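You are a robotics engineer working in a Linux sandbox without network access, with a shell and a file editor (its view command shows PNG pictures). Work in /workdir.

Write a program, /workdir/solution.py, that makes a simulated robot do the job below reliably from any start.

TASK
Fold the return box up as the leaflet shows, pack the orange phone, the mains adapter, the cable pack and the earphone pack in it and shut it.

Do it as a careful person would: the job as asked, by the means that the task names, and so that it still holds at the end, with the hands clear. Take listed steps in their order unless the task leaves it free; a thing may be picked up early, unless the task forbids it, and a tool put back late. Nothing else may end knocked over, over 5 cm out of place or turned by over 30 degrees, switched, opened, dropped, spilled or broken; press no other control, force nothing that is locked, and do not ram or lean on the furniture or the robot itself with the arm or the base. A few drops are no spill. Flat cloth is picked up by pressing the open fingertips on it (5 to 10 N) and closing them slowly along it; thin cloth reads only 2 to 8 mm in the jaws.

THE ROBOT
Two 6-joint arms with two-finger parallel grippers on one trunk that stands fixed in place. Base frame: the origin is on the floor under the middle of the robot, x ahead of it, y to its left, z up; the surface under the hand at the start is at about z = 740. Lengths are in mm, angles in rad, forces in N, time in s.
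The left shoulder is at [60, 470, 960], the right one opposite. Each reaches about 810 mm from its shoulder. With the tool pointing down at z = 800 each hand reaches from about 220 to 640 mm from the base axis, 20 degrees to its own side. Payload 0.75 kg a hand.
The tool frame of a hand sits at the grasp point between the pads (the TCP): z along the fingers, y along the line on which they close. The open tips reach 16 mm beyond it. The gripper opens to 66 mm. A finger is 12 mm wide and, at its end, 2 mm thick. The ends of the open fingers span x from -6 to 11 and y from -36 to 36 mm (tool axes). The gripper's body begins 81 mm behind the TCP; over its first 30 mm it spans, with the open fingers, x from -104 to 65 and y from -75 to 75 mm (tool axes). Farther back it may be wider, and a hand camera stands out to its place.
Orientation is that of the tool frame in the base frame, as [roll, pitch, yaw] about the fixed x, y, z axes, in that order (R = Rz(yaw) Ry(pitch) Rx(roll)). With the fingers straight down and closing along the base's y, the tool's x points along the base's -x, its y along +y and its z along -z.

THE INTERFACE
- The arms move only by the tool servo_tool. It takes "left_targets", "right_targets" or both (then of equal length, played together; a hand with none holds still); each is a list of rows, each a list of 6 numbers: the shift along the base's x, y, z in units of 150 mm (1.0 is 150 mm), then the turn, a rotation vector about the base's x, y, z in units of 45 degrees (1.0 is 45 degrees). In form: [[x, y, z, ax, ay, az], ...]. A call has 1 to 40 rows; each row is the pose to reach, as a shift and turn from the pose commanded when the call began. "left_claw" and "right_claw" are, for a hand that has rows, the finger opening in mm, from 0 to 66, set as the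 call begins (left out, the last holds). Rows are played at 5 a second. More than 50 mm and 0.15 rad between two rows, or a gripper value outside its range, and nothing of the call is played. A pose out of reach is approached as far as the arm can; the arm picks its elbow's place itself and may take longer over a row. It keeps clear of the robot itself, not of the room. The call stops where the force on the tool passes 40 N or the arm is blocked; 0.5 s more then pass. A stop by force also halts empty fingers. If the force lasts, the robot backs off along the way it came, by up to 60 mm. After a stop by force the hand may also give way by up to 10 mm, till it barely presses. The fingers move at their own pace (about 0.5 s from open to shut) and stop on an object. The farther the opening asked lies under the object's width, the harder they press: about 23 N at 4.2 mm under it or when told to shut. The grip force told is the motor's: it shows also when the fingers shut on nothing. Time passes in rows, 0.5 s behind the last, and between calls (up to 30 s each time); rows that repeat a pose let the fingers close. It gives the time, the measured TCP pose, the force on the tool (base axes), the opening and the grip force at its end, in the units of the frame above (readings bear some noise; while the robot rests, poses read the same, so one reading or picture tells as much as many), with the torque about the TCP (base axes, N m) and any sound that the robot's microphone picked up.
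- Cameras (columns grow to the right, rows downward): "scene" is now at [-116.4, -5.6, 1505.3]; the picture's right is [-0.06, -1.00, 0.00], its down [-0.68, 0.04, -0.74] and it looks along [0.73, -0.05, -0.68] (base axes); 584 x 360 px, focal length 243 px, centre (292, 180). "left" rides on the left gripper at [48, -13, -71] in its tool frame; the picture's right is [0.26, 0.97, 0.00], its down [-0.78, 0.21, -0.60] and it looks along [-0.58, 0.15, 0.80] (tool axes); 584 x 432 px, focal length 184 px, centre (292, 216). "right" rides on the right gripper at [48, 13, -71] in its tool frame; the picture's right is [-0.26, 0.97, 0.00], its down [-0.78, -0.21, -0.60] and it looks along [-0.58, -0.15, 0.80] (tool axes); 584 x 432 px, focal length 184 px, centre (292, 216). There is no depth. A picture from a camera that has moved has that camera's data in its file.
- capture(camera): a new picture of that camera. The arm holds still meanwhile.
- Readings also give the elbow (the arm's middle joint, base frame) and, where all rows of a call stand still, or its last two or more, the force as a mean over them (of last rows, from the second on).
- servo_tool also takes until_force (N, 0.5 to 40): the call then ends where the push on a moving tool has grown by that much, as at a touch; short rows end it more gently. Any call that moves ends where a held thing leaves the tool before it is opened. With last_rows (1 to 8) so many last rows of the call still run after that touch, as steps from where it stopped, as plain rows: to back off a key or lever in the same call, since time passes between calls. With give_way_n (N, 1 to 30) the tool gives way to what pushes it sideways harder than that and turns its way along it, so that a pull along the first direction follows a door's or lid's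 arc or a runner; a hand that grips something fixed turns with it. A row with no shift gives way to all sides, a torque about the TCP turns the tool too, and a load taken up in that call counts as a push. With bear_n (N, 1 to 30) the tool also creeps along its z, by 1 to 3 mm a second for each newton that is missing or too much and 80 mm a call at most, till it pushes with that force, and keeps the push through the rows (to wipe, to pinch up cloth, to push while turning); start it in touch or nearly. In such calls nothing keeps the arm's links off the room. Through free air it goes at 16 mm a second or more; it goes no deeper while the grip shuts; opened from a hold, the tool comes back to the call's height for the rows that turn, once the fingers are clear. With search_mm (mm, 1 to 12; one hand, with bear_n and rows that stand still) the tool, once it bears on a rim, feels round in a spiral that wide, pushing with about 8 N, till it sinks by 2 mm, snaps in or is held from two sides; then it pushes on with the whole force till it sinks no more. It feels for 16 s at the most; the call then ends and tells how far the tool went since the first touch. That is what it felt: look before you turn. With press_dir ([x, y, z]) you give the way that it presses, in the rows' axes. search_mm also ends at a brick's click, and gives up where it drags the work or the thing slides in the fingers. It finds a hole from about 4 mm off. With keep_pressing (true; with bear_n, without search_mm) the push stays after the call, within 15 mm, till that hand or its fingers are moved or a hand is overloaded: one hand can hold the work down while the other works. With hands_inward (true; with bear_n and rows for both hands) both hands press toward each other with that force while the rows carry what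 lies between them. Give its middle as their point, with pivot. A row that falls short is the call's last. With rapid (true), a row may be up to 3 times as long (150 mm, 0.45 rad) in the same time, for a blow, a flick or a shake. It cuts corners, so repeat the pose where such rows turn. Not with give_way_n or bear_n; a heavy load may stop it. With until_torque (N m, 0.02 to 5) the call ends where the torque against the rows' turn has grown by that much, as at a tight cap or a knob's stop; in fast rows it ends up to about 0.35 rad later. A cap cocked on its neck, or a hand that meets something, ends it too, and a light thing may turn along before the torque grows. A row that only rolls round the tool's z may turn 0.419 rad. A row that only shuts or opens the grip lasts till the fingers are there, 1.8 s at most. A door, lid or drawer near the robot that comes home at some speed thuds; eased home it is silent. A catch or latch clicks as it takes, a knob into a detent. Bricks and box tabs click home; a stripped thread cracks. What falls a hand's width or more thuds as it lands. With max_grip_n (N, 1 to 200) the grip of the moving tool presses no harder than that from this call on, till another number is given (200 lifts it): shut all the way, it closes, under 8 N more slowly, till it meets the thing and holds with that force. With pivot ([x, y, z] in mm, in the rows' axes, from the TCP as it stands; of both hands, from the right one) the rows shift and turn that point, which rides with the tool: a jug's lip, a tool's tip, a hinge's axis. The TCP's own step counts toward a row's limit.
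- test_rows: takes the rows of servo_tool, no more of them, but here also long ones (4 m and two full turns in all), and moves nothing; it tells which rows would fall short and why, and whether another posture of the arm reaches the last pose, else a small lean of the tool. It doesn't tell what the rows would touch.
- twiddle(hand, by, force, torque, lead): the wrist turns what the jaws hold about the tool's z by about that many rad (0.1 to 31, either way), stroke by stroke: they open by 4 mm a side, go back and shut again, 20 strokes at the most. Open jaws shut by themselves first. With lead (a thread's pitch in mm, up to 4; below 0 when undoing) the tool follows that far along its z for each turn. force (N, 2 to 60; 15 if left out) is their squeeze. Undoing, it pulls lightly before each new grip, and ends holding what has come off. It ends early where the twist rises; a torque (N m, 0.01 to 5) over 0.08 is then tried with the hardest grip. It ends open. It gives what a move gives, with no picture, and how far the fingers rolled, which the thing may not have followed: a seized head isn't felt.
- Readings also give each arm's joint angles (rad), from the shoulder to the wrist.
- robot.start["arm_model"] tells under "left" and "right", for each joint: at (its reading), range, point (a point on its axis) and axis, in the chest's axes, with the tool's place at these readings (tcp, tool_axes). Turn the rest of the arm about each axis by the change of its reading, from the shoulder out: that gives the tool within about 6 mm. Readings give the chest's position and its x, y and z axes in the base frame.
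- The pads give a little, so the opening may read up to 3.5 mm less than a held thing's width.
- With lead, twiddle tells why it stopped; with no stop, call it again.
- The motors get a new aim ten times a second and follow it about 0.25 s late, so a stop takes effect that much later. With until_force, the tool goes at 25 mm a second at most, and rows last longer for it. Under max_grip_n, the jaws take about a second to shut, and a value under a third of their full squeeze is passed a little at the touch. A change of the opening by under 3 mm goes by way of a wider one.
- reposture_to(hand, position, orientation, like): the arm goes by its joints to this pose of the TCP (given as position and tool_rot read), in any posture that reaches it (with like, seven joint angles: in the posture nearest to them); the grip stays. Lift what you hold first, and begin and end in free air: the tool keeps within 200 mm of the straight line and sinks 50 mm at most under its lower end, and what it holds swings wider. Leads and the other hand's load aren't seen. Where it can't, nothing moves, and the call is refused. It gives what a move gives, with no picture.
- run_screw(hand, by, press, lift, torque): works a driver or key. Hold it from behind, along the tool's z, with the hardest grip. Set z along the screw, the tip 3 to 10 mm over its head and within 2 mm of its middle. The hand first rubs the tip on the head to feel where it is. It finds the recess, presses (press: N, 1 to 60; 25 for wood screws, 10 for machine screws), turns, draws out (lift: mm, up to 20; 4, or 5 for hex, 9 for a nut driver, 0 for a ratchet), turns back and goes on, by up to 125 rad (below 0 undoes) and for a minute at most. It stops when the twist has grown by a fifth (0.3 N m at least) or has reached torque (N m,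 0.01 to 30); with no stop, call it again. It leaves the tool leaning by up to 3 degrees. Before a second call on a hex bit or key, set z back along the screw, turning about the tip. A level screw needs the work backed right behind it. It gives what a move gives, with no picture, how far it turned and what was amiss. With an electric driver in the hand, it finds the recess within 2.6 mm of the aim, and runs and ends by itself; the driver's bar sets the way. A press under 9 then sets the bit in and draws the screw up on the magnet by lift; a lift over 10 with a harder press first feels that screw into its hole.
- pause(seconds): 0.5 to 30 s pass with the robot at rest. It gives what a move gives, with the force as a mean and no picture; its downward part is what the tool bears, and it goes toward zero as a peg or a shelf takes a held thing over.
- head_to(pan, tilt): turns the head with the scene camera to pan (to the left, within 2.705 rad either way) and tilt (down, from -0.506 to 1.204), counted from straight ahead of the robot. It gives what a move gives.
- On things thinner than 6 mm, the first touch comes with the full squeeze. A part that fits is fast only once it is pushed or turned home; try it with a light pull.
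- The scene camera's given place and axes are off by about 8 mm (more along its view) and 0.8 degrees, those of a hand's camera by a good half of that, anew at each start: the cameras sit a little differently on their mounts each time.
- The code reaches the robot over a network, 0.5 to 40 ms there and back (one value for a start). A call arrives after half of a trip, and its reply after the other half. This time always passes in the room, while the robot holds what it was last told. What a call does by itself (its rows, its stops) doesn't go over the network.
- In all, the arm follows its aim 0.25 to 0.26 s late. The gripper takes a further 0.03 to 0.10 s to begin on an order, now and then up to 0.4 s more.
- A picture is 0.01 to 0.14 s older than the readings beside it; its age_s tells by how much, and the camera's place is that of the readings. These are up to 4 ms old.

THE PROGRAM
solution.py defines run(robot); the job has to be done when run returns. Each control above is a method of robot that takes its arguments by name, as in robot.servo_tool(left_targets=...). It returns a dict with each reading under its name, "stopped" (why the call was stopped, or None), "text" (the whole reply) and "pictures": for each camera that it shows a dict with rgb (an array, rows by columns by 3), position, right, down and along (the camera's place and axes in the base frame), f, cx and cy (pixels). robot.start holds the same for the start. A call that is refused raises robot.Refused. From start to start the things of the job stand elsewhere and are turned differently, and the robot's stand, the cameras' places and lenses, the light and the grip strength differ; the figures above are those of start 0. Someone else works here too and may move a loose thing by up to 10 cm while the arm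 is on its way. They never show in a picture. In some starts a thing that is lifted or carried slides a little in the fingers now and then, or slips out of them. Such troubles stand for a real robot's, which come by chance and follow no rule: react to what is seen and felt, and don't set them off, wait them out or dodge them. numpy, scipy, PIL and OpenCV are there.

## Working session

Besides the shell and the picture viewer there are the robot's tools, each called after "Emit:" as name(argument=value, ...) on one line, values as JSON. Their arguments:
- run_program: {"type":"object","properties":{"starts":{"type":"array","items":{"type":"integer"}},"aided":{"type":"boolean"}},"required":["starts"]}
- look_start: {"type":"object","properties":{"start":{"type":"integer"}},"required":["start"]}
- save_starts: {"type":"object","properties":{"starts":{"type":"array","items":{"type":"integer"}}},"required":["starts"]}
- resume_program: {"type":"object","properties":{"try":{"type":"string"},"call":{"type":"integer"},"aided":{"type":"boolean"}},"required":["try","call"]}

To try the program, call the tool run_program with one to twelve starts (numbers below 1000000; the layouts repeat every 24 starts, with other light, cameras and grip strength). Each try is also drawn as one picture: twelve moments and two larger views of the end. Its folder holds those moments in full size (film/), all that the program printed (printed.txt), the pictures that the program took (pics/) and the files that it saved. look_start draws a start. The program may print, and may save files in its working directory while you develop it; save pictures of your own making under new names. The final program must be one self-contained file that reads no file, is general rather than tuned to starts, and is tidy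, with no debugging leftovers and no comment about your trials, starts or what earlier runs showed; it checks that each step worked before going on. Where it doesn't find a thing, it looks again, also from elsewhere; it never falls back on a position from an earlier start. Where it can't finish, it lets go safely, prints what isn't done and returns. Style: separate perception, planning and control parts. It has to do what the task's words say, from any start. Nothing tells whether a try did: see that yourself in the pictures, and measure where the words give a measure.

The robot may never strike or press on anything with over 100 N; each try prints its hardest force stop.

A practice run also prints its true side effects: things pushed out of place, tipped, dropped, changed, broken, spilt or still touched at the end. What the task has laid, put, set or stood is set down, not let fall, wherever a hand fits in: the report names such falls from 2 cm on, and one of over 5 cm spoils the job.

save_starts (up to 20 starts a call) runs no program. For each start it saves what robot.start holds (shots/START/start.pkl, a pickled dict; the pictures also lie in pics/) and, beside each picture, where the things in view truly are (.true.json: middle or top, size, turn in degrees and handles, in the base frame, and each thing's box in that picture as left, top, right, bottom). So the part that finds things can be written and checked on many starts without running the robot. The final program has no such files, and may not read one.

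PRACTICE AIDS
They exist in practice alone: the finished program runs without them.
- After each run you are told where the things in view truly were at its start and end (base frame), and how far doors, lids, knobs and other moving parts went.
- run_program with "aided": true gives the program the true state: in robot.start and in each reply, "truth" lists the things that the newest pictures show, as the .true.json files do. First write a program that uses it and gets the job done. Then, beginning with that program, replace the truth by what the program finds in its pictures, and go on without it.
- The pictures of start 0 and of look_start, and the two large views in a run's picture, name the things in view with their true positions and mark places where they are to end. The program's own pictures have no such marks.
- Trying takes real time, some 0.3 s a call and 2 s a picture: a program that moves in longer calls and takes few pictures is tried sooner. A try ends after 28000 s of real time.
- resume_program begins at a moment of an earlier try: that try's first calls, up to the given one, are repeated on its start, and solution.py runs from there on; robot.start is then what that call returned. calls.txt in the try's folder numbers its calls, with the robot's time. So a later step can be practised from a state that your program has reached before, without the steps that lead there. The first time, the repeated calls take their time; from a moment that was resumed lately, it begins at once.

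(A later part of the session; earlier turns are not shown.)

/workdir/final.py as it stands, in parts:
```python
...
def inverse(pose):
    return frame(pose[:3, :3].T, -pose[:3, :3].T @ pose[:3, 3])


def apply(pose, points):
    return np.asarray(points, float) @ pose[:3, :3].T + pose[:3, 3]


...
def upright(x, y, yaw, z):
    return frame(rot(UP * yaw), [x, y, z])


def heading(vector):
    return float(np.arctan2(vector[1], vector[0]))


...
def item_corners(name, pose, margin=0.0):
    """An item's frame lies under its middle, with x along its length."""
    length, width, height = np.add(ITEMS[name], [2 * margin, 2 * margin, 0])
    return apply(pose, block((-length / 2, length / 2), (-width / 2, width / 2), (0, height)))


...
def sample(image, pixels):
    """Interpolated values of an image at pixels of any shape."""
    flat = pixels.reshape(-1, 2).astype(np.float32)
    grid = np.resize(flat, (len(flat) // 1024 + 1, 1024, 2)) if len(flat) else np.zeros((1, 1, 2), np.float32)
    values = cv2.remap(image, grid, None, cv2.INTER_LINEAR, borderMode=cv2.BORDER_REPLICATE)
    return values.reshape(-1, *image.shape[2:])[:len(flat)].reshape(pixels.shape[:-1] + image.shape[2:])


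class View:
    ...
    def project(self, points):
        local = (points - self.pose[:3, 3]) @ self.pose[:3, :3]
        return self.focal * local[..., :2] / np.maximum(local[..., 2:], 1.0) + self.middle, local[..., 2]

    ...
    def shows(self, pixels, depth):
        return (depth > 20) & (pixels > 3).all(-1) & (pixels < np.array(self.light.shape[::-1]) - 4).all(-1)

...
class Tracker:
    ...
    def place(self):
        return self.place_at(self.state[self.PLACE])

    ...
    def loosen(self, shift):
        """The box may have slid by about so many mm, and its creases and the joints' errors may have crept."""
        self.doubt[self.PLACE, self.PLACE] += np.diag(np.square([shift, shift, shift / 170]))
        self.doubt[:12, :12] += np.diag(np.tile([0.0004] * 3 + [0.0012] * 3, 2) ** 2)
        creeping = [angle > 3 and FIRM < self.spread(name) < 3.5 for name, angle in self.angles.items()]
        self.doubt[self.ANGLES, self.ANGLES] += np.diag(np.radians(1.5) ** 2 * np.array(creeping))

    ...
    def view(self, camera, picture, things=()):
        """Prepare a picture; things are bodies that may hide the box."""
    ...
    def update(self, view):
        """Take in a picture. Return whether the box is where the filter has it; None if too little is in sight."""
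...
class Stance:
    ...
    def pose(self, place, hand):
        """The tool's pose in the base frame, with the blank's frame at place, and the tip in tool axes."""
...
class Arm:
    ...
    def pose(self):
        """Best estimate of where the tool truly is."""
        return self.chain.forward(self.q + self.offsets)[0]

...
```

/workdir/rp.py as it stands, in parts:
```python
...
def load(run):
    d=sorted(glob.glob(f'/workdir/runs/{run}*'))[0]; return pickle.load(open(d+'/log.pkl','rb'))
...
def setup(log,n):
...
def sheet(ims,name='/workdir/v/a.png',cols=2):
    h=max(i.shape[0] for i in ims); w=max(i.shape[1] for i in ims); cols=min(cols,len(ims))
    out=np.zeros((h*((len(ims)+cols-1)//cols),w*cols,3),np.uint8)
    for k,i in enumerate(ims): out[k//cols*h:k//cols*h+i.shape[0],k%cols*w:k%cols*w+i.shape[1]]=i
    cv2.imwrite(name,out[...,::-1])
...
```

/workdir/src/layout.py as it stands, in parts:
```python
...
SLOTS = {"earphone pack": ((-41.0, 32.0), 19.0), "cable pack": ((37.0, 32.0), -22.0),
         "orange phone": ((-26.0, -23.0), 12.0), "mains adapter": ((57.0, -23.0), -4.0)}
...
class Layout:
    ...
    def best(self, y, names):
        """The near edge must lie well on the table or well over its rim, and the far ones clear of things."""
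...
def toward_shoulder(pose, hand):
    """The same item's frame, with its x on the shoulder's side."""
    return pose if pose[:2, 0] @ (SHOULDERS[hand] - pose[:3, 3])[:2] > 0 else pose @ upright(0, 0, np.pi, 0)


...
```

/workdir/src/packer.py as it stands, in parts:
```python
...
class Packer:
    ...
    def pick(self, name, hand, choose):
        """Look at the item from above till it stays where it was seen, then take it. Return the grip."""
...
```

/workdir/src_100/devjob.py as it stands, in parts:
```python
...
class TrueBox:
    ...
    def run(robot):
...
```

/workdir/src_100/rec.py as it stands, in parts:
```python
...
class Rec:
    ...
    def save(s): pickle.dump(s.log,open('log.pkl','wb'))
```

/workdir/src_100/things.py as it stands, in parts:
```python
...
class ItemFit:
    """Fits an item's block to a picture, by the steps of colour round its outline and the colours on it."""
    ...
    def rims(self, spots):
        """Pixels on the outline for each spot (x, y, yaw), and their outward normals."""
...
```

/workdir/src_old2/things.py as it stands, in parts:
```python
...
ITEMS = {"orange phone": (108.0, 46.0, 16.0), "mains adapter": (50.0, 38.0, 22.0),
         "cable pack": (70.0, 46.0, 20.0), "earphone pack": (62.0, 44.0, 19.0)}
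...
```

```bash
cd /workdir && cut -c1-150 runs/102_*/out.txt
```

```text
- slide the box @555
  558l 70/0.83 e-2,2,0.2 FW89:90 WT83:84 IW96:96 BW42:37 lid6:12 flap66?:67 NS89:89 NFE90:90 NBE90:85 nw101?:100~3 FS89:89 FFE90?:90 FBE90:89 fw100?:1
  565s 308/0.97 e-3,1,0.8 
- pack the earphone pack @565
  567r 0/0.00 none e-3,1,0.8 pick
    item earph r [308, -388, 749] t0 e-3,3,-0 [1.35, 1.36]
  569r 0/0.00 none e-3,1,0.9 pick
    item earph r [308, -388, 749] t0 e-4,2,-0 [1.25, 1.25]
  580s 304/0.97 e-3,1,0.8 NBE90:89 
- pack the earphone pack @580
  582r 0/0.00 none e-3,1,0.8 pick
    item earph r [313, -389, 749] t0 e-4,2,0 [1.43, 1.43]
  584r 0/0.00 none e-3,1,0.8 pick
    item earph r [313, -389, 749] t0 e-4,1,-1 [1.39, 1.39]
  589r 39/0.90 e-4,2,0.4 regauge
    held earph guess [422, 27, 840] t1 e-4,1,-1 z840 slid 0.0
  595r 48/0.94 e-4,2,0.4 pack
    item earph r [419, 26, 752] t0 e-1,10,0 [1.3, 1.3]
    PLACED earphone pack [-80.2 -16.9] -48.5 true [-40.2  30.4  10.5]
  598s 304/0.97 e-4,1,0.9 
- pack the cable pack @598
  600r 0/0.00 none e-4,1,0.9 pick
    item cable r [585, -371, 750] t0 e-2,2,-0 [1.42, 1.42]
  603r 93/0.97 e-3,-0,0.7 BW41:41 lid6:6 pick
    item cable r [585, -371, 750] t0 e-2,3,-1 [1.24, 1.22]
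  608r 72/0.94 e-3,2,0.5 regauge
    held cable guess [401, -52, 843] t0 e-2,4,-0 z842 slid 0.0
  614r 62/0.95 e-2,2,0.5 pack
    item cable r [399, -50, 753] t0 e-1,4,-0 [1.52, 1.52]
    PLACED cable pack [ 2.  72.3] 37.1 true [38.4 30.8 11.5]
  617s 303/0.97 e-3,1,0.8 
- pack the orange phone @617
  619l 0/0.00 none e-3,1,0.7 pick
    item orang l [430, 389, 748] t0 e-4,3,-1 [1.41, 1.41]
  621l 0/0.00 none e-3,1,0.7 pick
    item orang l [430, 389, 748] t0 e-3,4,-1 [1.34, 1.34]
  626l 27/1.00 e-3,1,0.9 regauge
    held orang guess [350, -25, 841] t1 e-3,1,-0 z839 slid 0.0
  632l 37/1.00 e0,1,0.7 pack
    item orang l [349, -26, 751] t0 e0,0,1 [0.72, 1.06]
    PLACED orange phone [-26.3  82.5] 28.1 true [ 28.  -17.8   9.5]
  635s 305/0.97 e-2,1,0.6 
- pack the mains adapter @635
  637l 94/1.00 e-0,0,0.8 pick
    item mains l [307, 276, 751] t0 e-5,2,0 [1.19, 1.19]
  639l 76/1.00 e1,0,0.7 pick
    item mains l [307, 276, 751] t0 e-4,2,0 [0.93, 0.93]
  650s 304/0.97 e-1,1,0.6 
- pack the mains adapter @650
  652l 99/0.97 e-1,1,0.9 pick
    item mains l [306, 279, 751] t0 e-5,0,1 [1.26, 1.26]
  654l 65/0.91 e-1,1,0.9 pick
    item mains l [306, 279, 751] t0 e-5,0,0 [1.12, 1.12]
  659l 144/0.92 e-3,2,0.6 regauge
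    held mains guess [369, 55, 843] t0 e-5,2,1 z842 slid 0.0
  665l 143/0.94 e-2,1,-0.1 pack
    item mains l [365, 58, 754] t0 e-3,-3,0 [1.1, 1.07]
    PLACED mains adapter [-77.2 -27.1] -52.2 true [-56.6 -21.1  12.5]
  667l 146/0.94 e-3,2,0.1 pick
    item mains l [365, 58, 754] t0 e-3,-1,1 [1.14, 1.14]
  669l 136/0.94 e-3,2,0.2 pick
    item mains l [365, 58, 754] t0 e-4,-2,-2 [1.05, 1.05]
  674l 135/0.93 e-3,2,0.3 regauge
    held mains guess [364, 63, 806] t0 e-4,-2,-2 z807 slid 0.0
  680l 141/0.92 e-1,1,-0.4 pack
    item mains l [361, 64, 754] t0 e-2,-3,-0 [1.09, 1.09]
    PLACED mains adapter [-81.7 -30.7] -56.2 true [-60.7 -21.5  12.5]
  683s 301/0.98 e-1,1,0.7 
- pack the mains adapter @683
  685l 185/0.94 e-2,2,0.5 pick
    item mains l [361, 64, 754] t0 e-2,-2,1 [1.05, 1.05]
  687l 151/0.91 e-2,2,0.5 pick
    item mains l [361, 64, 754] t0 e-1,4,1 [1.09, 1.09]
  692l 135/0.93 e-2,2,0.5 regauge
    held mains guess [358, 60, 805] t0 e-2,3,0 z805 slid 0.0
  698l 143/0.92 e-1,1,-0.1 pack
    item mains l [355, 61, 754] t0 e-1,-3,0 [1.07, 1.07]
    PLACED mains adapter [-76.6 -26.2] -51.4 true [-55.8 -21.7  12.5]
  700l 144/0.94 e-1,2,0.2 pick
    item mains l [355, 61, 754] t0 e-1,3,1 [1.09, 1.09]
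  702l 166/0.94 e-1,2,0.3 pick
    item mains l [355, 61, 754] t0 e-1,3,-0 [1.03, 1.03]
  707l 137/0.93 e-1,2,0.3 regauge
    held mains guess [355, 61, 807] t0 e-2,4,0 z807 slid 0.0
  713l 143/0.92 e-0,1,-0.3 pack
    item mains l [350, 63, 754] t0 e0,-4,-0 [1.06, 1.06]
    PLACED mains adapter [-76.4 -26.3] -51.3 true [-55.9 -22.   12.5]
  715l 147/0.93 e-1,1,0.0 pick
    item mains l [350, 63, 754] t0 e-0,-2,1 [1.11, 1.1]
  717l 135/0.93 e-1,1,0.1 pick
    item mains l [350, 63, 754] t0 e-1,-3,0 [1.04, 1.04]
  722l 137/0.93 e-1,2,0.3 regauge
    held mains guess [351, 68, 807] t0 e-3,-3,0 z806 slid 0.0
  728l 143/0.92 e0,1,-0.5 pack
    item mains l [347, 71, 754] t0 e1,2,-0 [1.01, 1.05]
    PLACED mains adapter [-88.6 -38.4] -63.5 true [-62.3 -21.1  12.5]
  731s 299/0.96 e-2,2,0.8 flap66?:72 nw101:106 
- pack the mains adapter @731
  733l 204/0.91 e-1,2,0.6 pick
    item mains l [347, 71, 754] t0 e-1,4,-0 [1.05, 1.05]
  735l 174/0.92 e-1,2,0.5 pick
    item mains l [347, 71, 754] t0 e-0,3,0 [1.16, 1.16]
  740l 138/0.93 e-1,2,0.4 FBE90:84 regauge
    held mains guess [344, 66, 806] t0 e-2,3,1 z806 slid 0.0
  746l 146/0.95 e-0,1,-0.1 pack
    item mains l [342, 66, 754] t0 e0,-3,2 [1.05, 1.04]
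    PLACED mains adapter [-76.8 -25.8] -51.3 true [-55.8 -21.9  12.5]
  748l 142/0.94 e-1,1,0.1 pick
    item mains l [342, 66, 754] t0 e0,3,1 [1.07, 1.07]
  750l 170/0.94 e-1,2,0.2 pick
    item mains l [342, 66, 754] t0 e0,3,-1 [1.03, 1.03]
  755l 137/0.93 e-2,2,0.3 regauge
    held mains guess [342, 65, 808] t0 e-1,4,0 z807 slid 0.0
  761l 141/0.94 e-0,2,-0.4 BW39:38 pack
    item mains l [338, 67, 754] t0 e0,3,-2 [1.04, 1.04]
    PLACED mains adapter [-82.3 -31.6] -56.9 true [-56.  -21.7  12.5]
  764s 301/0.88 e-1,2,0.8 
- slide the box @764
  767l 71/0.83 e-3,2,0.2 grip_wall
  774s 369/0.86 e-1,6,0.0 BW39:34 
== pack call 774 clock 1144 [379 -5 180.6] FW89 WT83 IW96? BW39 lid6 flap66 NS89? NFE90? NBE88 nw101 FS89? FFE90? FBE89? fw100
- shut the box @774
  777l 214/0.86 e-1,3,-0.2 lid6:9 bring_lid
  795l 60/1.00 e-3,5,0.2 BW90:91 lid64:63 flap66:67 tuck_flap
  802l 58/1.00 e-4,4,0.7 lid60:58 tuck_flap
  819s 355/0.89 e-3,4,-0.2 BW88:83 lid94?:96 flap86:83 NBE90:84~4 
  822l 203/0.80 e-2,3,-0.0 inspect_lid
    lid gap -0.5 true -1.4 True
  825s 356/0.88 e-3,4,-0.1 FBE90:80 
== shut call 825 clock 1226 [379 -1 180.8] FW89 WT83 IW96 BW88 lid94? flap86 NS90? NFE90? NBE90 nw100? FS90? FFE90? FBE90 fw99?
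END [379 -1 180.8] FW89 WT83 IW96 BW88 lid94? flap86 NS90? NFE90? NBE90 nw100? FS90? FFE90? FBE90 fw99?
END ora[ 30. -11.  10.] mai[-55. -20.  12.] cab[45. 46. 12.] ear[-36.  46.  10.]
```

```bash
cd /workdir && cat > t17.py <<'E'
import sys
from rp import *
from layout import *
log=load(sys.argv[1]); ims=[]
for n in map(int,sys.argv[2:]):
    e,v,lk=setup(log,n); b=e.box; b.loosen(lk['shift']); b.update(v); T=lk['true']
    im=cv2.resize(np.clip(v.raw*1.4,0,255).astype(np.uint8),None,fx=1.5,fy=1.5,interpolation=cv2.INTER_CUBIC)
    for name,t in T.items.items():
        if name in ITEMS and t['centre'][2]>750.5 or name=='earphone pack':
            if name not in ITEMS: continue
            yaw=np.radians(t['yaw']+90*(t['size'][1]>t['size'][0])); P=b.place@inverse(T.place)@upright(*t['centre'][:2],yaw,t['centre'][2]-t['size'][2]/2)
            px=v.project(item_corners(name,P))[0]
            for p in px: cv2.circle(im,tuple(((p+.5)*1.5).round().astype(int).tolist()),2,(0,255,255),-1)
    ims.append(im)
sheet(ims)
E
python t17.py 102 595 614 632 665
```

```text
(no output)
```

View /workdir/v/a.png

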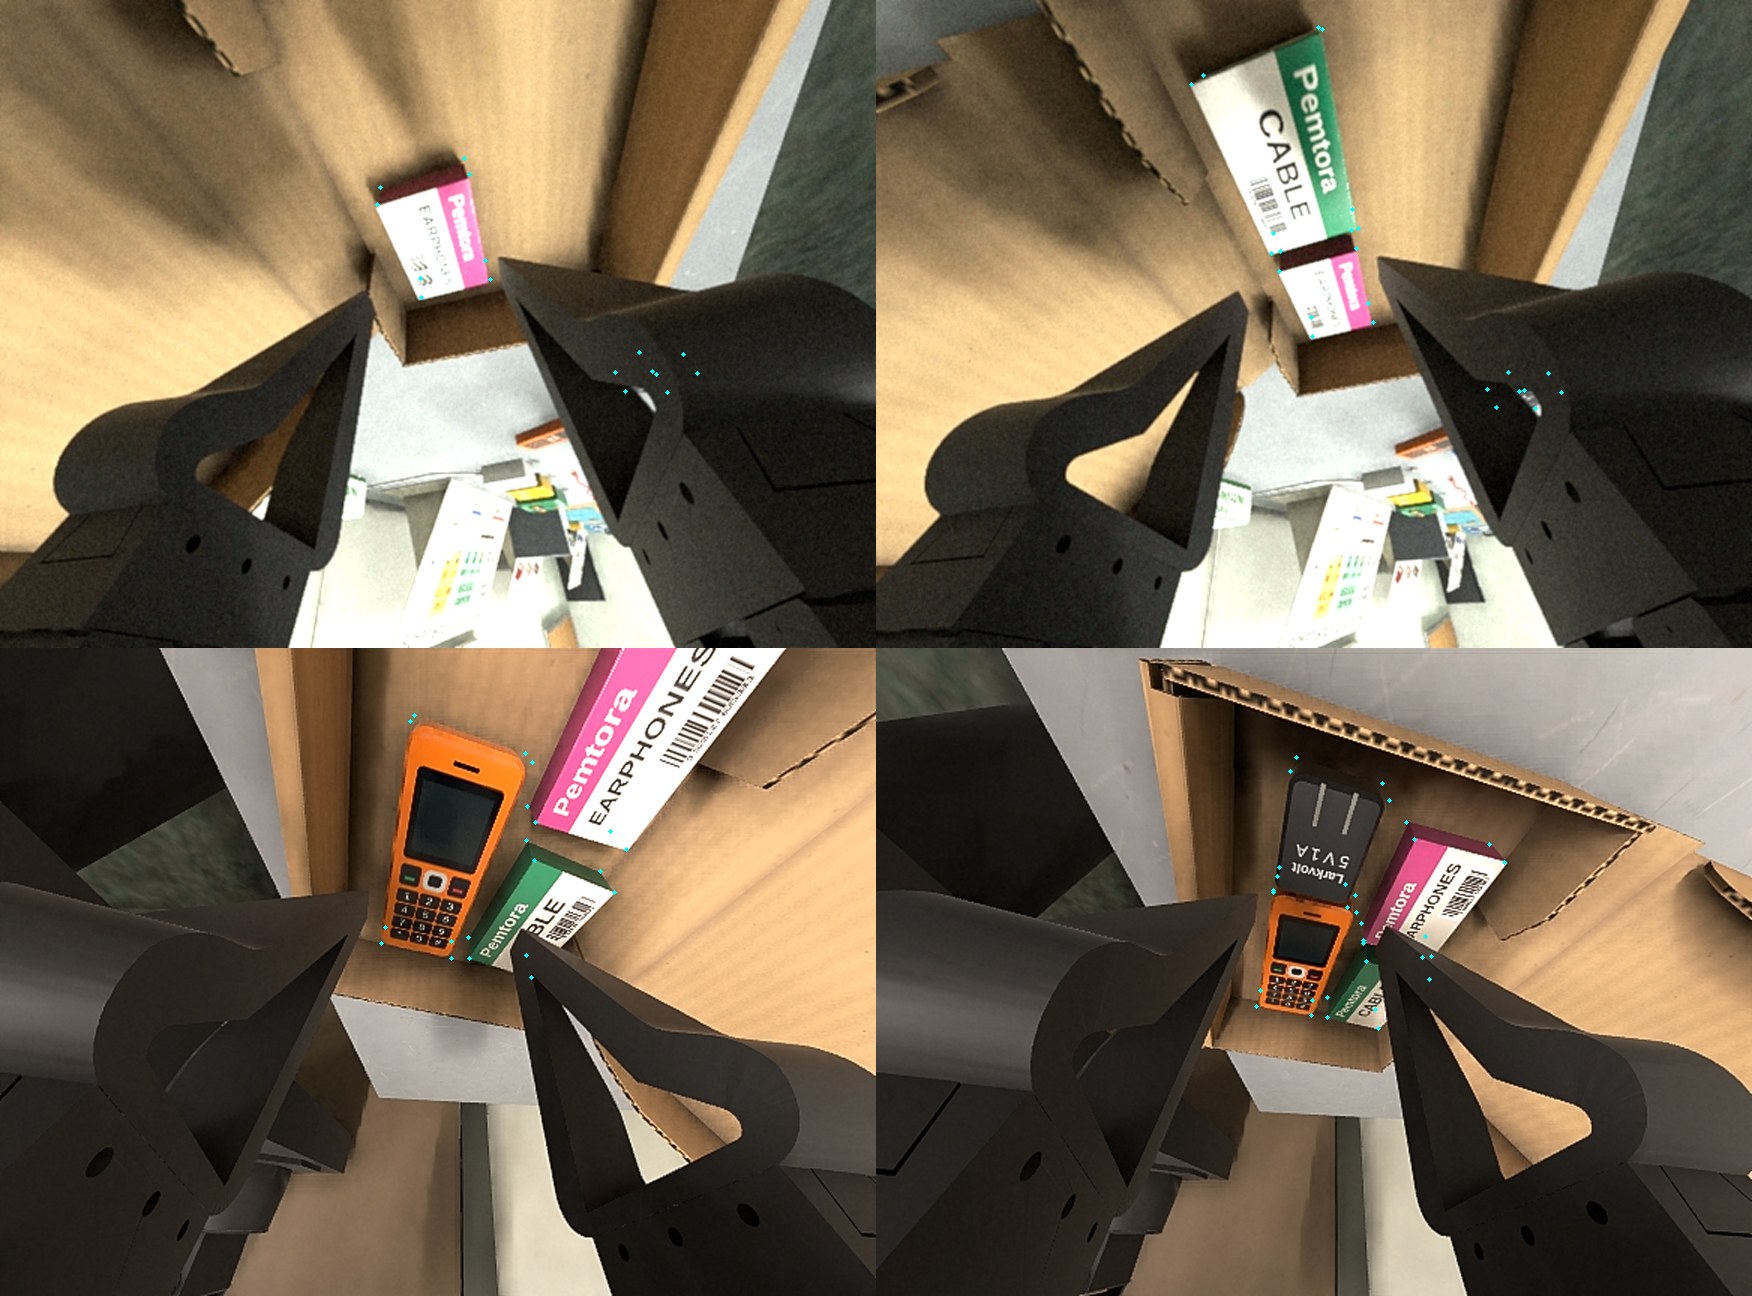

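```bash
cd /workdir && cat > t18.py <<'E'
import sys
from rp import *
from layout import *
import things
class TopFit(ItemFit):
    mode=0
    def top_rims(self,spots):
        keep=self.floor,self.size.copy(); self.floor+=self.size[2]; self.size[2]=0
        r=self.rims(spots); self.floor,self.size=keep; return r
    def scores(self,spots,width):
        base=ItemFit.scores(self,spots,width)
        pixels,normal=self.top_rims(spots)
        inner,outer=pixels-width*normal,pixels+width*normal
        step=np.linalg.norm(sample(self.colours,inner)-sample(self.colours,outer),axis=-1)
        seen=sample(self.clear,outer)*sample(self.clear,inner)*self.view.shows(pixels,np.inf)
        top=np.mean(seen*step/(step+0.25)+(1-seen)*0.25,axis=(1,2))
        return [base,top+0.0*base,top+0.3*base,top+0.6*base][self.mode]
def test(run,pick):
    log=load(run)
    for lk in log[2]:
        if not pick(lk): continue
        e,v,_=setup(log,lk['n']); b=e.box; b.loosen(lk['shift']); b.update(v); T=lk['true']
        for name in ITEMS:
            t=T.items.get(name)
            if not t: continue
            tr=apply(inverse(T.place),t['centre'])
            if abs(tr[0])>90 or abs(tr[1])>70 or tr[2]>14: continue
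            if run[:3]=='102' and name!=max((n for n in SLOTS if np.abs(apply(inverse(T.place),T.items[n]['centre']))[:2].max()<90),key=list(SLOTS).index): continue
            if run[:3]=='098' and (name,lk['camera']) not in OK(T): continue
            guess=apply(b.place,tr+[3,-2,0]); fit=TopFit(v,name,TABLE_Z+3,np.linalg.norm(guess-v.pose[:3,3])); out=[]
            for fit.mode in range(4):
                s,spot=fit.best(guess[:2],12.0); d=apply(inverse(b.place),np.r_[spot[:2],743])-tr
                out.append(f'{d[0]*np.sign(tr[0]):+5.1f} {d[1]:+5.1f} ({s:.2f})')
            print(run[-3:],lk['n'],name[:5],*out,sep=' | ')
def OK(T):
    inside=[n for n in SLOTS if n in T.items and apply(inverse(T.place),T.items[n]['centre'])[2]<14 and np.abs(apply(inverse(T.place),T.items[n]['centre']))[:2].max()<90]
    return [(inside[-1],c) for c in HANDS] if len(inside) in (1,3) else []
if __name__=='__main__':
    test('102_start306',lambda l:l['where'].endswith('pack') or l['where'].endswith('pick') and l['n']>660 and l['n']<690)
    for r in (151,153,155,302,303,305,307): test(f'098_start{r}',lambda l:'regauge' in l['where'])
E
time python t18.py; python - <<'E'
from PIL import Image
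import glob
o=Image.new('RGB',(584*3,432*2))
for i,s in enumerate((309,308,313,315,316,317)):
    fs=sorted(glob.glob(f'/workdir/runs/100_start{s}/pics/*.png'))
    k=[j for j,f in enumerate(fs) if 'left' in f]
    # the regauge of the phone: the third left picture before the adapter's three
    f=fs[-13]; print(s,[x.split('/')[-1][:5] for x in fs[-18:-8]],f)
    o.paste(Image.open(fs[-14]).convert('RGB'),((i%3)*584,(i//3)*432))
o.save('/workdir/v/a.png')
E
```

```text
306 | 595 | earph |  +8.3  +1.1 (1.12) |  +1.2  +1.1 (0.72) |  +1.3  +1.1 (1.05) |  +1.4  +1.1 (1.38)
306 | 614 | cable |  -1.2  +0.7 (1.34) |  -0.4  +0.8 (0.72) |  -0.6  +0.7 (1.10) |  -0.7  +0.7 (1.49)
306 | 632 | orang | +14.9  -0.0 (0.81) |  -0.9  -0.2 (0.76) |  +0.0  -0.2 (1.01) |  +0.1  -0.1 (1.28)
306 | 665 | mains |  +1.3  +0.2 (0.89) |  +0.7  +0.2 (0.72) |  +0.9  +0.2 (0.97) |  +1.0  +0.2 (1.23)
306 | 667 | mains |  -2.6  +0.4 (0.97) |  +0.5  +0.2 (0.71) |  +0.9  +0.3 (0.97) |  +1.0  +0.3 (1.23)
306 | 669 | mains |  +1.7  +0.0 (0.88) |  +0.7  +0.3 (0.70) |  +0.9  +0.2 (0.94) |  +1.1  +0.3 (1.19)
306 | 680 | mains |  +1.9  +0.0 (0.93) |  +0.8  -0.1 (0.71) |  +1.3  -0.2 (0.96) |  +1.3  -0.0 (1.23)
306 | 685 | mains |  +1.2  +0.1 (0.85) |  +1.2  +0.3 (0.72) |  +1.1  +0.2 (0.97) |  +1.1  +0.2 (1.23)
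306 | 687 | mains |  +2.3  +0.6 (0.91) |  +1.2  +0.4 (0.70) |  +1.5  +0.4 (0.95) |  +1.6  +0.5 (1.21)
306 | 698 | mains |  +1.6  +0.0 (0.88) |  +0.7  -0.2 (0.71) |  +0.9  -0.1 (0.94) |  +0.9  -0.0 (1.18)
306 | 713 | mains |  +1.9  +0.6 (0.84) |  +0.7  +0.3 (0.70) |  +0.8  +0.3 (0.93) |  +1.0  +0.5 (1.16)
306 | 728 | mains |  +1.0  +0.2 (0.87) |  -0.0  -0.4 (0.68) |  -0.1  -0.4 (0.92) |  -0.2  -0.2 (1.16)
306 | 746 | mains |  +1.5  +0.4 (0.86) |  +0.9  +0.6 (0.71) |  +1.1  +0.5 (0.95) |  +1.2  +0.5 (1.20)
306 | 761 | mains |  +1.0  +0.3 (0.86) |  +0.1  +0.1 (0.71) |  +0.3  +0.2 (0.94) |  +0.5  +0.1 (1.19)
151 | 736 | earph |  -4.5  +3.2 (0.61) |  -6.3  +7.6 (0.52) |  -6.1  +7.6 (0.67) |  -6.0  +7.6 (0.83)
151 | 770 | orang | -13.0 +11.3 (0.72) |  -0.2 +10.4 (0.43) |  -0.4 +10.6 (0.55) |  -0.5 +10.7 (0.68)
153 | 729 | earph |  -3.8 -13.5 (0.56) |  -6.8  +2.8 (0.51) |  +3.8  +7.7 (0.66) |  +4.2  +7.9 (0.82)
153 | 763 | orang |  -9.7  -4.3 (0.54) | +11.6  +1.9 (0.44) | +11.7  +1.9 (0.56) | +11.8  +2.0 (0.69)
155 | 623 | earph | -13.6  +5.8 (0.62) | -11.0  +9.4 (0.50) | -11.1  +8.7 (0.63) | -13.7  +5.8 (0.78)
155 | 657 | orang |  -7.1  -6.2 (0.63) | +17.7  -7.1 (0.43) | +18.0  -7.0 (0.55) | +20.6  -5.9 (0.69)
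302 | 629 | earph |  -9.5  +4.0 (0.64) | -12.2 +14.1 (0.43) |  +0.6  +3.7 (0.61) |  +0.8  +3.7 (0.79)
302 | 667 | orang |  -7.6  +8.6 (0.74) |  +4.0  +0.8 (0.41) |  -8.4  +9.4 (0.54) |  -8.1  +9.5 (0.75)
303 | 677 | earph | +13.9  +0.8 (0.50) | -13.5  +1.1 (0.41) |  -4.7  +5.5 (0.50) |  -7.3  +4.9 (0.61)
303 | 711 | orang | -13.8  +7.1 (0.56) |  +8.1  -7.0 (0.34) | -15.2  -5.1 (0.49) | -14.3  -3.2 (0.65)
305 | 655 | earph | -16.1 +14.2 (0.74) | -19.1  -4.7 (0.42) |  -6.2 +15.2 (0.57) |  -6.4 +13.7 (0.74)
305 | 689 | orang | +15.1  -1.2 (0.64) |  +5.5 +10.3 (0.39) | +15.4 +13.2 (0.58) | +14.8  +9.7 (0.81)
307 | 648 | earph | -16.4 +15.3 (0.68) | -17.0  -7.6 (0.45) | -16.7  -7.8 (0.61) | -16.6  -7.8 (0.77)
307 | 682 | orang |  -9.6  +1.0 (0.56) | +14.6  -2.9 (0.41) | +16.1  -5.8 (0.52) | +16.0  -5.9 (0.66)
307 | 699 | orang |  -0.9  -8.8 (0.53) | +16.9  -3.7 (0.45) |  +7.0  +7.4 (0.57) |  +1.7 -10.1 (0.71)
309 ['685_r', '693_s', '695_l', '697_l', '702_l', '710_s', '712_l', '714_l', '719_l', '727_s'] /workdir/runs/100_start309/pics/710_scene.png
308 ['671_r', '679_s', '681_l', '683_l', '688_l', '696_s', '698_l', '700_l', '706_l', '714_s'] /workdir/runs/100_start308/pics/696_scene.png
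313 ['698_l', '709_s', '711_l', '713_l', '718_l', '726_s', '728_l', '730_l', '735_l', '743_s'] /workdir/runs/100_start313/pics/726_scene.png
315 ['684_r', '692_s', '694_l', '696_l', '701_l', '709_s', '711_l', '713_l', '718_l', '726_s'] /workdir/runs/100_start315/pics/709_scene.png
316 ['685_r', '693_s', '695_l', '697_l', '702_l', '710_s', '712_l', '714_l', '720_l', '728_s'] /workdir/runs/100_start316/pics/710_scene.png
317 ['683_r', '691_s', '693_l', '695_l', '700_l', '708_s', '710_l', '712_l', '717_l', '725_s'] /workdir/runs/100_start317/pics/708_scene.png
real	0m13.219s
user	0m12.915s
sys	0m0.372s
```

View /workdir/v/a.png

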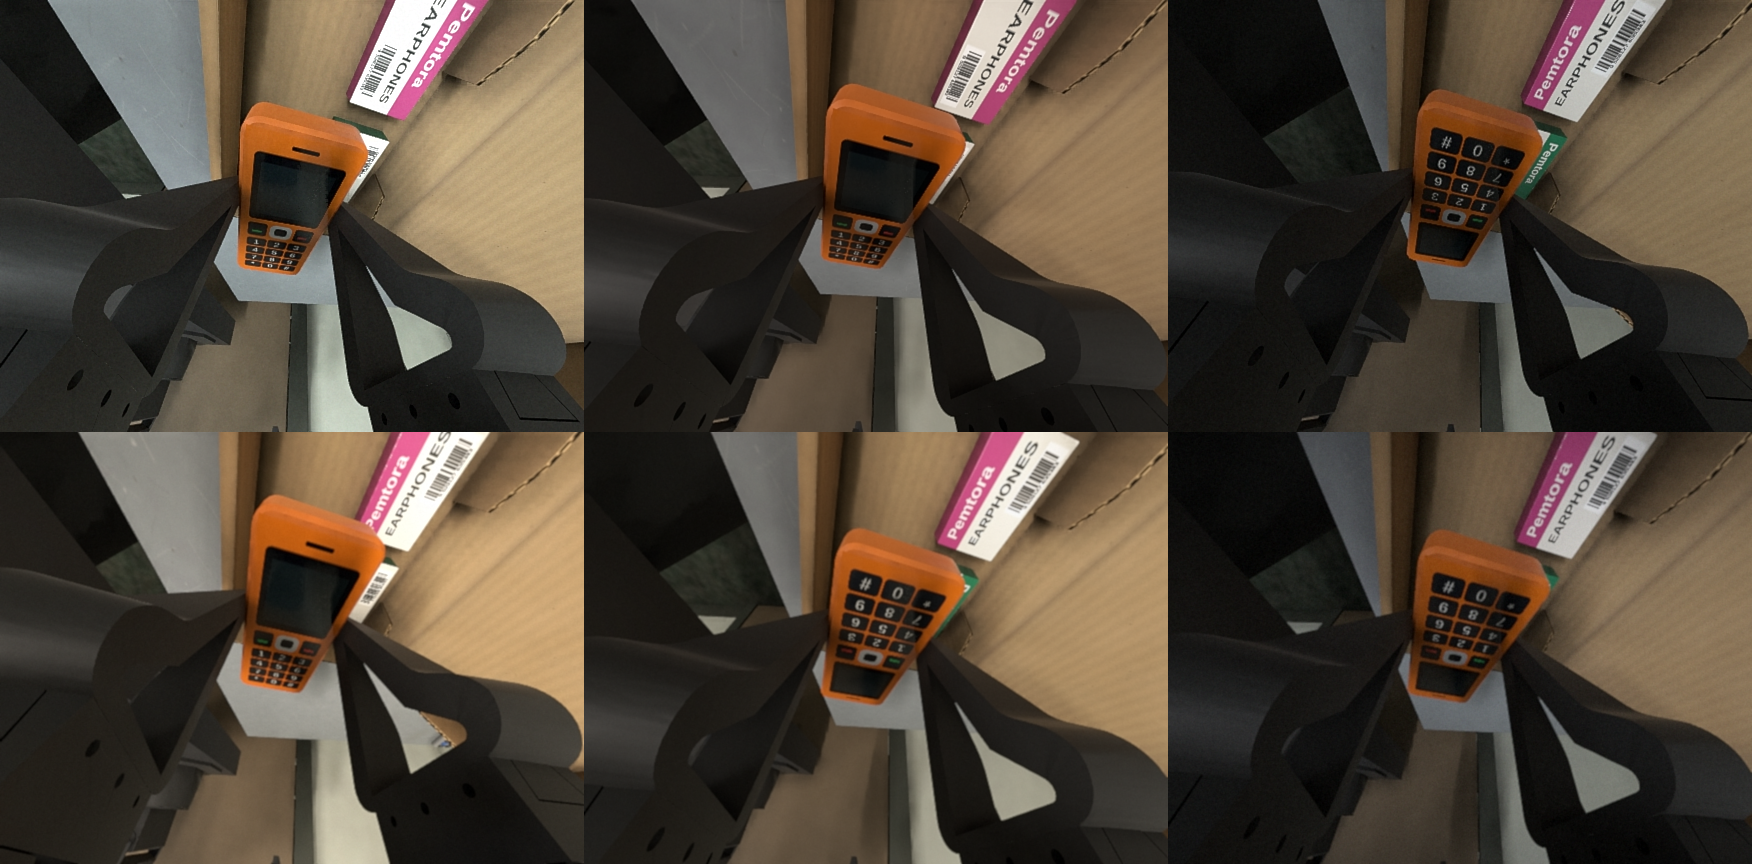

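```bash
cd /workdir && cat > t19.py <<'E'
from t18 import *
import collections
R_=collections.defaultdict(list)
for d in sorted(glob.glob('runs/098_*'))+['runs/102_start306']:
    run=d.split('/')[1]; log=load(run)
    for lk in log[2]:
        if 'regauge' not in lk['where'] or lk['camera']=='scene': continue
        e,v,_=setup(log,lk['n']); b=e.box; b.loosen(lk['shift']); b.update(v); T=lk['true']
        name=max(e.items,key=lambda n:e.items[n][2,3]); pose=e.items[name]; t=T.items[name]
        tr=apply(b.place@inverse(T.place),t['centre']); true=(tr-pose[:3,3])@pose[:3,0]; side=(tr-pose[:3,3])@pose[:3,1]
        shifts=np.arange(-26.,26.5,.5); spots=np.c_[pose[:2,3]+shifts[:,None]*pose[:2,0],np.full(len(shifts),heading(pose[:3,0]))]
        fit=TopFit(v,name,pose[2,3],np.linalg.norm(pose[:3,3]-v.pose[:3,3])); out=[true,side,t['centre'][2]-t['size'][2]/2-pose[2,3]]
        for fit.mode,w in ((0,2.5),(1,2.5),(3,2.5)):
            s=fit.scores(spots,w); out+=[shifts[s.argmax()]-true]
        for fit.mode in (0,3):
            s,spot=fit.best(pose[:2,3],9.0); out+=[(spot[:2]-pose[:2,3])@pose[:2,0]-true,s]
        R_[name].append(out)
np.set_printoptions(precision=1)
for n,r in R_.items(): print(n,'true side dz | base top both | best0 s best3 s'); print(np.array(r))
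E
time python t19.py
```

```text
earphone pack true side dz | base top both | best0 s best3 s
[[ 0.9 -1.  -0.6 -0.9 -0.4 -0.9 -1.4  0.8 -0.6  0.9]
 [-0.8  0.2  0.3 -1.7 -0.2 -0.7 -1.1  0.9 -0.8  0.9]
 [ 0.4  1.7  1.7 -3.9 -2.9 -3.4 -4.5  0.8 -4.5  0.8]
 [-3.8  0.9  0.4 -0.2  0.8  0.3 -0.3  0.8  0.3  0.9]
 [-1.2 -1.6 -0.5  0.2  1.2  0.2 -0.6  0.6  0.1  0.7]
 [-0.3 -1.   2.4 -4.2 -3.7 -3.7 -4.2  0.8 -3.9  0.8]
 [-7.3  3.2 -1.2  8.8 10.8  9.3  2.3  0.7 10.5  0.8]
 [-1.6  0.3  0.8 -1.9 -1.4 -1.9 -2.2  0.8 -1.8  1. ]
 [ 0.  -0.9 -1.2 -1.   0.5 -1.  -1.7  0.7  0.   0.8]
 [-0.4 -0.4  0.1 -0.6  0.9 -0.1 -0.5  0.7  0.1  0.8]
 [-1.8  0.1  2.5 -0.7 -0.2 -0.2 -1.1  0.9 -0.7  1. ]
 [-0.8 -0.6  0.4 -1.2 -0.7 -1.2 -1.6  0.8 -1.5  0.8]]
cable pack true side dz | base top both | best0 s best3 s
[[  1.2  -0.8  -0.3  -2.7  -1.7  -2.2  -2.7   0.9  -2.    1.1]
 [ -0.4  -0.3   0.6  -3.6  -0.6  -0.6  -3.7   0.9  -0.9   1.1]
 [  0.6   1.1   2.5  -6.1 -10.6  -5.6  -6.5   0.6  -1.5   0.7]
 [ -0.4   0.8   0.7  -2.6  -0.1  -0.1  -2.2   1.1  -0.    1.1]
 [ -0.2  -0.4   3.8  -2.8  -2.3  -2.3  -1.9   0.6  -1.9   0.8]
 [  2.3   1.2   1.1  -2.3  -1.8  -1.8  -2.1   0.9  -3.4   1. ]
 [  0.1   0.8  -0.5   0.4   0.9   0.4   0.3   0.7   0.6   0.9]
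 [ -0.5   0.6  -1.   -3.   -0.5  -0.5  -0.4   0.9  -0.5   1.1]
 [  2.6  -0.9   1.1  -3.1  -1.1  -1.1  -2.9   1.   -1.    1. ]
 [  0.1   1.4   2.8  -3.6 -17.6  -4.6  -3.9   0.8  -4.2   0.9]
 [ -0.7   1.8   1.   -3.3  -0.3  -0.3  -3.1   0.9  -0.5   1.1]
 [  2.    0.5   1.4  -3.   -0.5  -0.5  -2.9   1.1  -0.9   1. ]]
orange phone true side dz | base top both | best0 s best3 s
[[ -0.8   0.4  -0.5   0.3  -2.2   0.8   0.5   1.    0.8   1.3]
 [ -4.2   0.4  -2.6  10.7   3.7   6.2   1.9   0.6   8.4   1. ]
 [ -1.3   0.6  -0.6   0.3   3.8   0.8   0.4   0.9   0.5   1.1]
 [  0.9   1.   -0.4   0.6   5.1   0.6   0.2   0.9  -1.    1.1]
 [ -3.   -0.3  -2.    1.5   4.5   2.    1.9   0.9   2.2   1.1]
 [  1.3  -0.5   5.  -14.8  -9.3  -4.8  -1.    0.8  -9.9   1.1]
 [ -1.   -1.   -1.3   2.    5.5   2.5   2.1   0.8   2.2   0.9]
 [ -0.8   0.7  -0.9   0.3   5.3   0.3   0.9   1.    1.4   1.2]
 [ -3.6   0.6  -0.6   4.1   0.6   4.1   3.7   1.    3.9   1.2]
 [  0.4  -0.3   2.3   0.1  -2.9   0.6   0.2   1.    0.2   1.1]
 [ -0.5   0.6   0.8   1.    4.    1.5   1.3   0.8   1.6   1. ]
 [ -0.5  -0.6   2.3   0.   -3.    0.5   0.3   1.    0.5   1.2]]
mains adapter true side dz | base top both | best0 s best3 s
[[ -4.7  -1.3  -0.9   0.2  27.7  27.7   1.4   0.5   4.    0.8]
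 [ -6.   -0.4   0.3  -0.    1.5   1.5  -0.8   0.7   2.8   0.8]
 [ -5.8  -0.6  -1.    0.3 -16.2   2.8  -0.4   0.6  -0.2   0.7]
 [ -0.2   0.5   0.2   0.2   2.7   0.2  -1.    0.7   1.6   0.7]
 [ -4.9  -1.6  -1.4   0.4  29.4  29.4  -0.    0.5   4.7   0.7]
 [ -4.3  -1.    0.4  -1.2  29.3  -1.7   3.5   0.6   3.7   0.7]
 [ -2.9  -1.6  -1.6   0.9 -14.6 -14.6   5.5   0.6   1.7   0.7]
 [ -3.3   0.8   3.2  -2.2  29.3  28.8  -2.8   0.7  -4.    0.8]
 [ -2.7  -0.2   0.7  -0.3  28.2  -1.8  -1.1   0.6   0.9   0.8]
 [  0.7  -1.4  -0.6  -0.2  23.3  23.3   0.9   0.6   2.    0.7]
 [ -5.3  -0.8   3.1  -3.2   7.3  -3.2  -3.    0.8  -3.6   0.9]
 [  5.7   0.3  -0.8  -0.2  14.8  14.8   5.5   0.7   5.8   0.8]
 [ -0.   -1.6   0.5  -0.5  23.    0.   -0.9   0.7   1.2   0.8]
 [  3.6   0.4  -0.6  -0.6  15.9  -1.1  -0.6   0.7   1.1   0.8]
 [ -1.3  -0.1  -0.3  -1.2   0.3  -0.7  -1.8   0.7  -2.2   0.8]
 [ -1.7  -0.9   0.   -0.3   1.7  -1.8  -1.3   0.6  -1.2   0.8]
 [  4.6  -0.8   0.6  -0.1  16.4  -1.1  -0.6   0.8  -0.5   0.8]
 [ -1.   -0.3  -0.1  -1.    0.5   0.   -1.1   0.7  -1.5   0.8]
 [ -1.5   0.3   1.1  -1.5  -0.   -2.5  -1.8   0.7  -2.3   0.8]]
real	0m13.856s
user	0m13.654s
sys	0m0.328s
```

```bash
cd /workdir && cat > t20.py <<'E'
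from t18 import *
import collections
R_=collections.defaultdict(list)
for d in sorted(glob.glob('runs/098_*'))+['runs/102_start306']:
    run=d.split('/')[1]; log=load(run); looks=log[2]
    for k,lk in enumerate(looks):
        if 'regauge' not in lk['where'] or lk['camera']=='scene': continue
        e,v,_=setup(log,lk['n']); b=e.box; b.loosen(lk['shift']); b.update(v); T=lk['true']
        name=max(e.items,key=lambda n:e.items[n][2,3]); pose=e.items[name]; t=T.items[name]
        tr=apply(b.place@inverse(T.place),t['centre']); true=(tr-pose[:3,3])@pose[:3,0]
        pk=looks[k-1]; e,v,_=setup(log,pk['n']); b=e.box; b.loosen(pk['shift']); b.update(v)
        P=e.items[name]
        fit=TopFit(v,name,P[2,3],np.linalg.norm(P[:3,3]-v.pose[:3,3])); fit.mode=0
        s0,a=fit.best(P[:2,3],12.); ax=toward_shoulder(upright(*a,P[2,3]),pk['camera'])[:2,0]; out=[true]
        for fit.mode in (2,3):
            s,c=fit.best(a[:2],12.); out+=[(c[:2]-a[:2])@ax,np.cross(np.r_[ax,0],np.r_[c[:2]-a[:2],0])[2],s]
        R_[name].append(out)
np.set_printoptions(precision=1)
for n,r in R_.items(): print(n,'true in hand | mode2 along side s | mode3'); print(np.array(r))
E
time python t20.py
```

```text
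earphone pack true in hand | mode2 along side s | mode3
[[ 0.9  0.5 -0.   1.1  0.4  0.   1.5]
 [-0.8  0.3  0.1  1.   0.2  0.   1.4]
 [ 0.4  0.7  0.3  0.9  0.5  0.1  1.2]
 [-3.8  0.5 -0.   1.   0.3  0.   1.4]
 [-1.2  0.4 -0.1  1.   0.3 -0.   1.4]
 [-0.3  0.4  0.2  1.   0.3  0.2  1.4]
 [-7.3  0.5 -0.1  1.   0.4 -0.1  1.4]
 [-1.6  0.5 -0.   1.   0.4 -0.1  1.3]
 [ 0.   0.6  0.   1.   0.5  0.   1.3]
 [-0.4  0.6 -0.   1.   0.4 -0.1  1.4]
 [-1.8  0.3 -0.   1.   0.2 -0.   1.4]
 [-0.8  0.7 -0.1  1.   0.6 -0.   1.4]]
cable pack true in hand | mode2 along side s | mode3
[[ 1.2  0.3  0.3  1.   0.3  0.3  1.3]
 [-0.4 -0.1 -0.   0.9  0.   0.   1.3]
 [ 0.6  2.   0.5  0.7  2.   0.5  0.9]
 [-0.4  0.  -0.   1.   0.  -0.   1.4]
 [-0.2 -0.1 -0.   0.9 -0.1 -0.   1.2]
 [ 2.3  1.2 -0.3  0.9  1.2 -0.3  1.2]
 [ 0.1  0.1  0.   0.9  0.1  0.   1.2]
 [-0.5  0.  -0.   1.   0.  -0.   1.4]
 [ 2.6  1.9 -0.4  0.8  2.  -0.2  1.1]
 [ 0.1 -0.3  0.   0.9 -0.2  0.1  1.3]
 [-0.7  0.1  0.1  1.   0.1  0.1  1.3]
 [ 2.  -0.2  0.2  0.9 -0.2  0.1  1.2]]
orange phone true in hand | mode2 along side s | mode3
[[-0.8  0.6 -0.2  1.1  0.3 -0.2  1.4]
 [-4.2  0.1 -0.5  1.1  0.1 -0.5  1.4]
 [-1.3  1.1 -0.1  1.   1.1 -0.1  1.3]
 [ 0.9  0.4 -0.2  1.1  0.4 -0.1  1.4]
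 [-3.   0.7 -0.3  1.   0.7 -0.2  1.3]
 [ 1.3  2.8  0.2  1.1  2.8  0.2  1.4]
 [-1.   0.8  0.   1.1  0.5 -0.   1.4]
 [-0.8  0.5  0.1  1.1  0.4 -0.1  1.4]
 [-3.6  0.9 -0.1  1.1  0.7 -0.1  1.4]
 [ 0.4  0.7  0.   1.1  0.7 -0.1  1.4]
 [-0.5  0.7 -0.2  1.1  0.6 -0.1  1.5]
 [-0.5  1.8  0.   1.1  0.5  0.   1.5]]
mains adapter true in hand | mode2 along side s | mode3
[[-4.7  0.2  0.1  0.7  0.1  0.1  1. ]
 [-6.   0.1  0.   0.8  0.1  0.   1. ]
 [-5.8 -0.  -0.1  0.7 -0.  -0.1  1. ]
 [-0.2  3.3 -0.1  0.7  3.3 -0.1  0.9]
 [-4.9  0.1 -0.   0.7  0.1 -0.   0.9]
 [-4.3 -0.8 -0.1  0.8 -0.7 -0.1  1.1]
 [-2.9  0.5  0.   0.7  0.4  0.   0.9]
 [-3.3 -0.1  0.2  0.8 -0.1  0.2  1. ]
 [-2.7  2.6 -0.1  0.7  2.6 -0.1  1. ]
 [ 0.7  1.4  0.1  0.8  0.3  0.1  1. ]
 [-5.3 -0.8  0.1  0.7 -0.8 -0.   1. ]
 [ 5.7  4.5 -0.2  0.9  5.3  0.2  1.1]
 [-0.   1.3  0.   0.8  1.3 -0.   1. ]
 [ 3.6  5.  -0.2  0.9  5.2 -0.2  1.2]
 [-1.3 -0.6  0.3  1.  -0.6  0.3  1.2]
 [-1.7 -0.6  0.4  0.9 -0.6  0.5  1.2]
 [ 4.6  5.3  0.2  0.9  5.6  0.3  1.2]
 [-1.  -0.4  0.4  1.  -0.3  0.3  1.2]
 [-1.5 -0.9  0.2  0.9 -0.7  0.1  1.2]]
real	0m21.501s
user	0m21.809s
sys	0m0.220s
```

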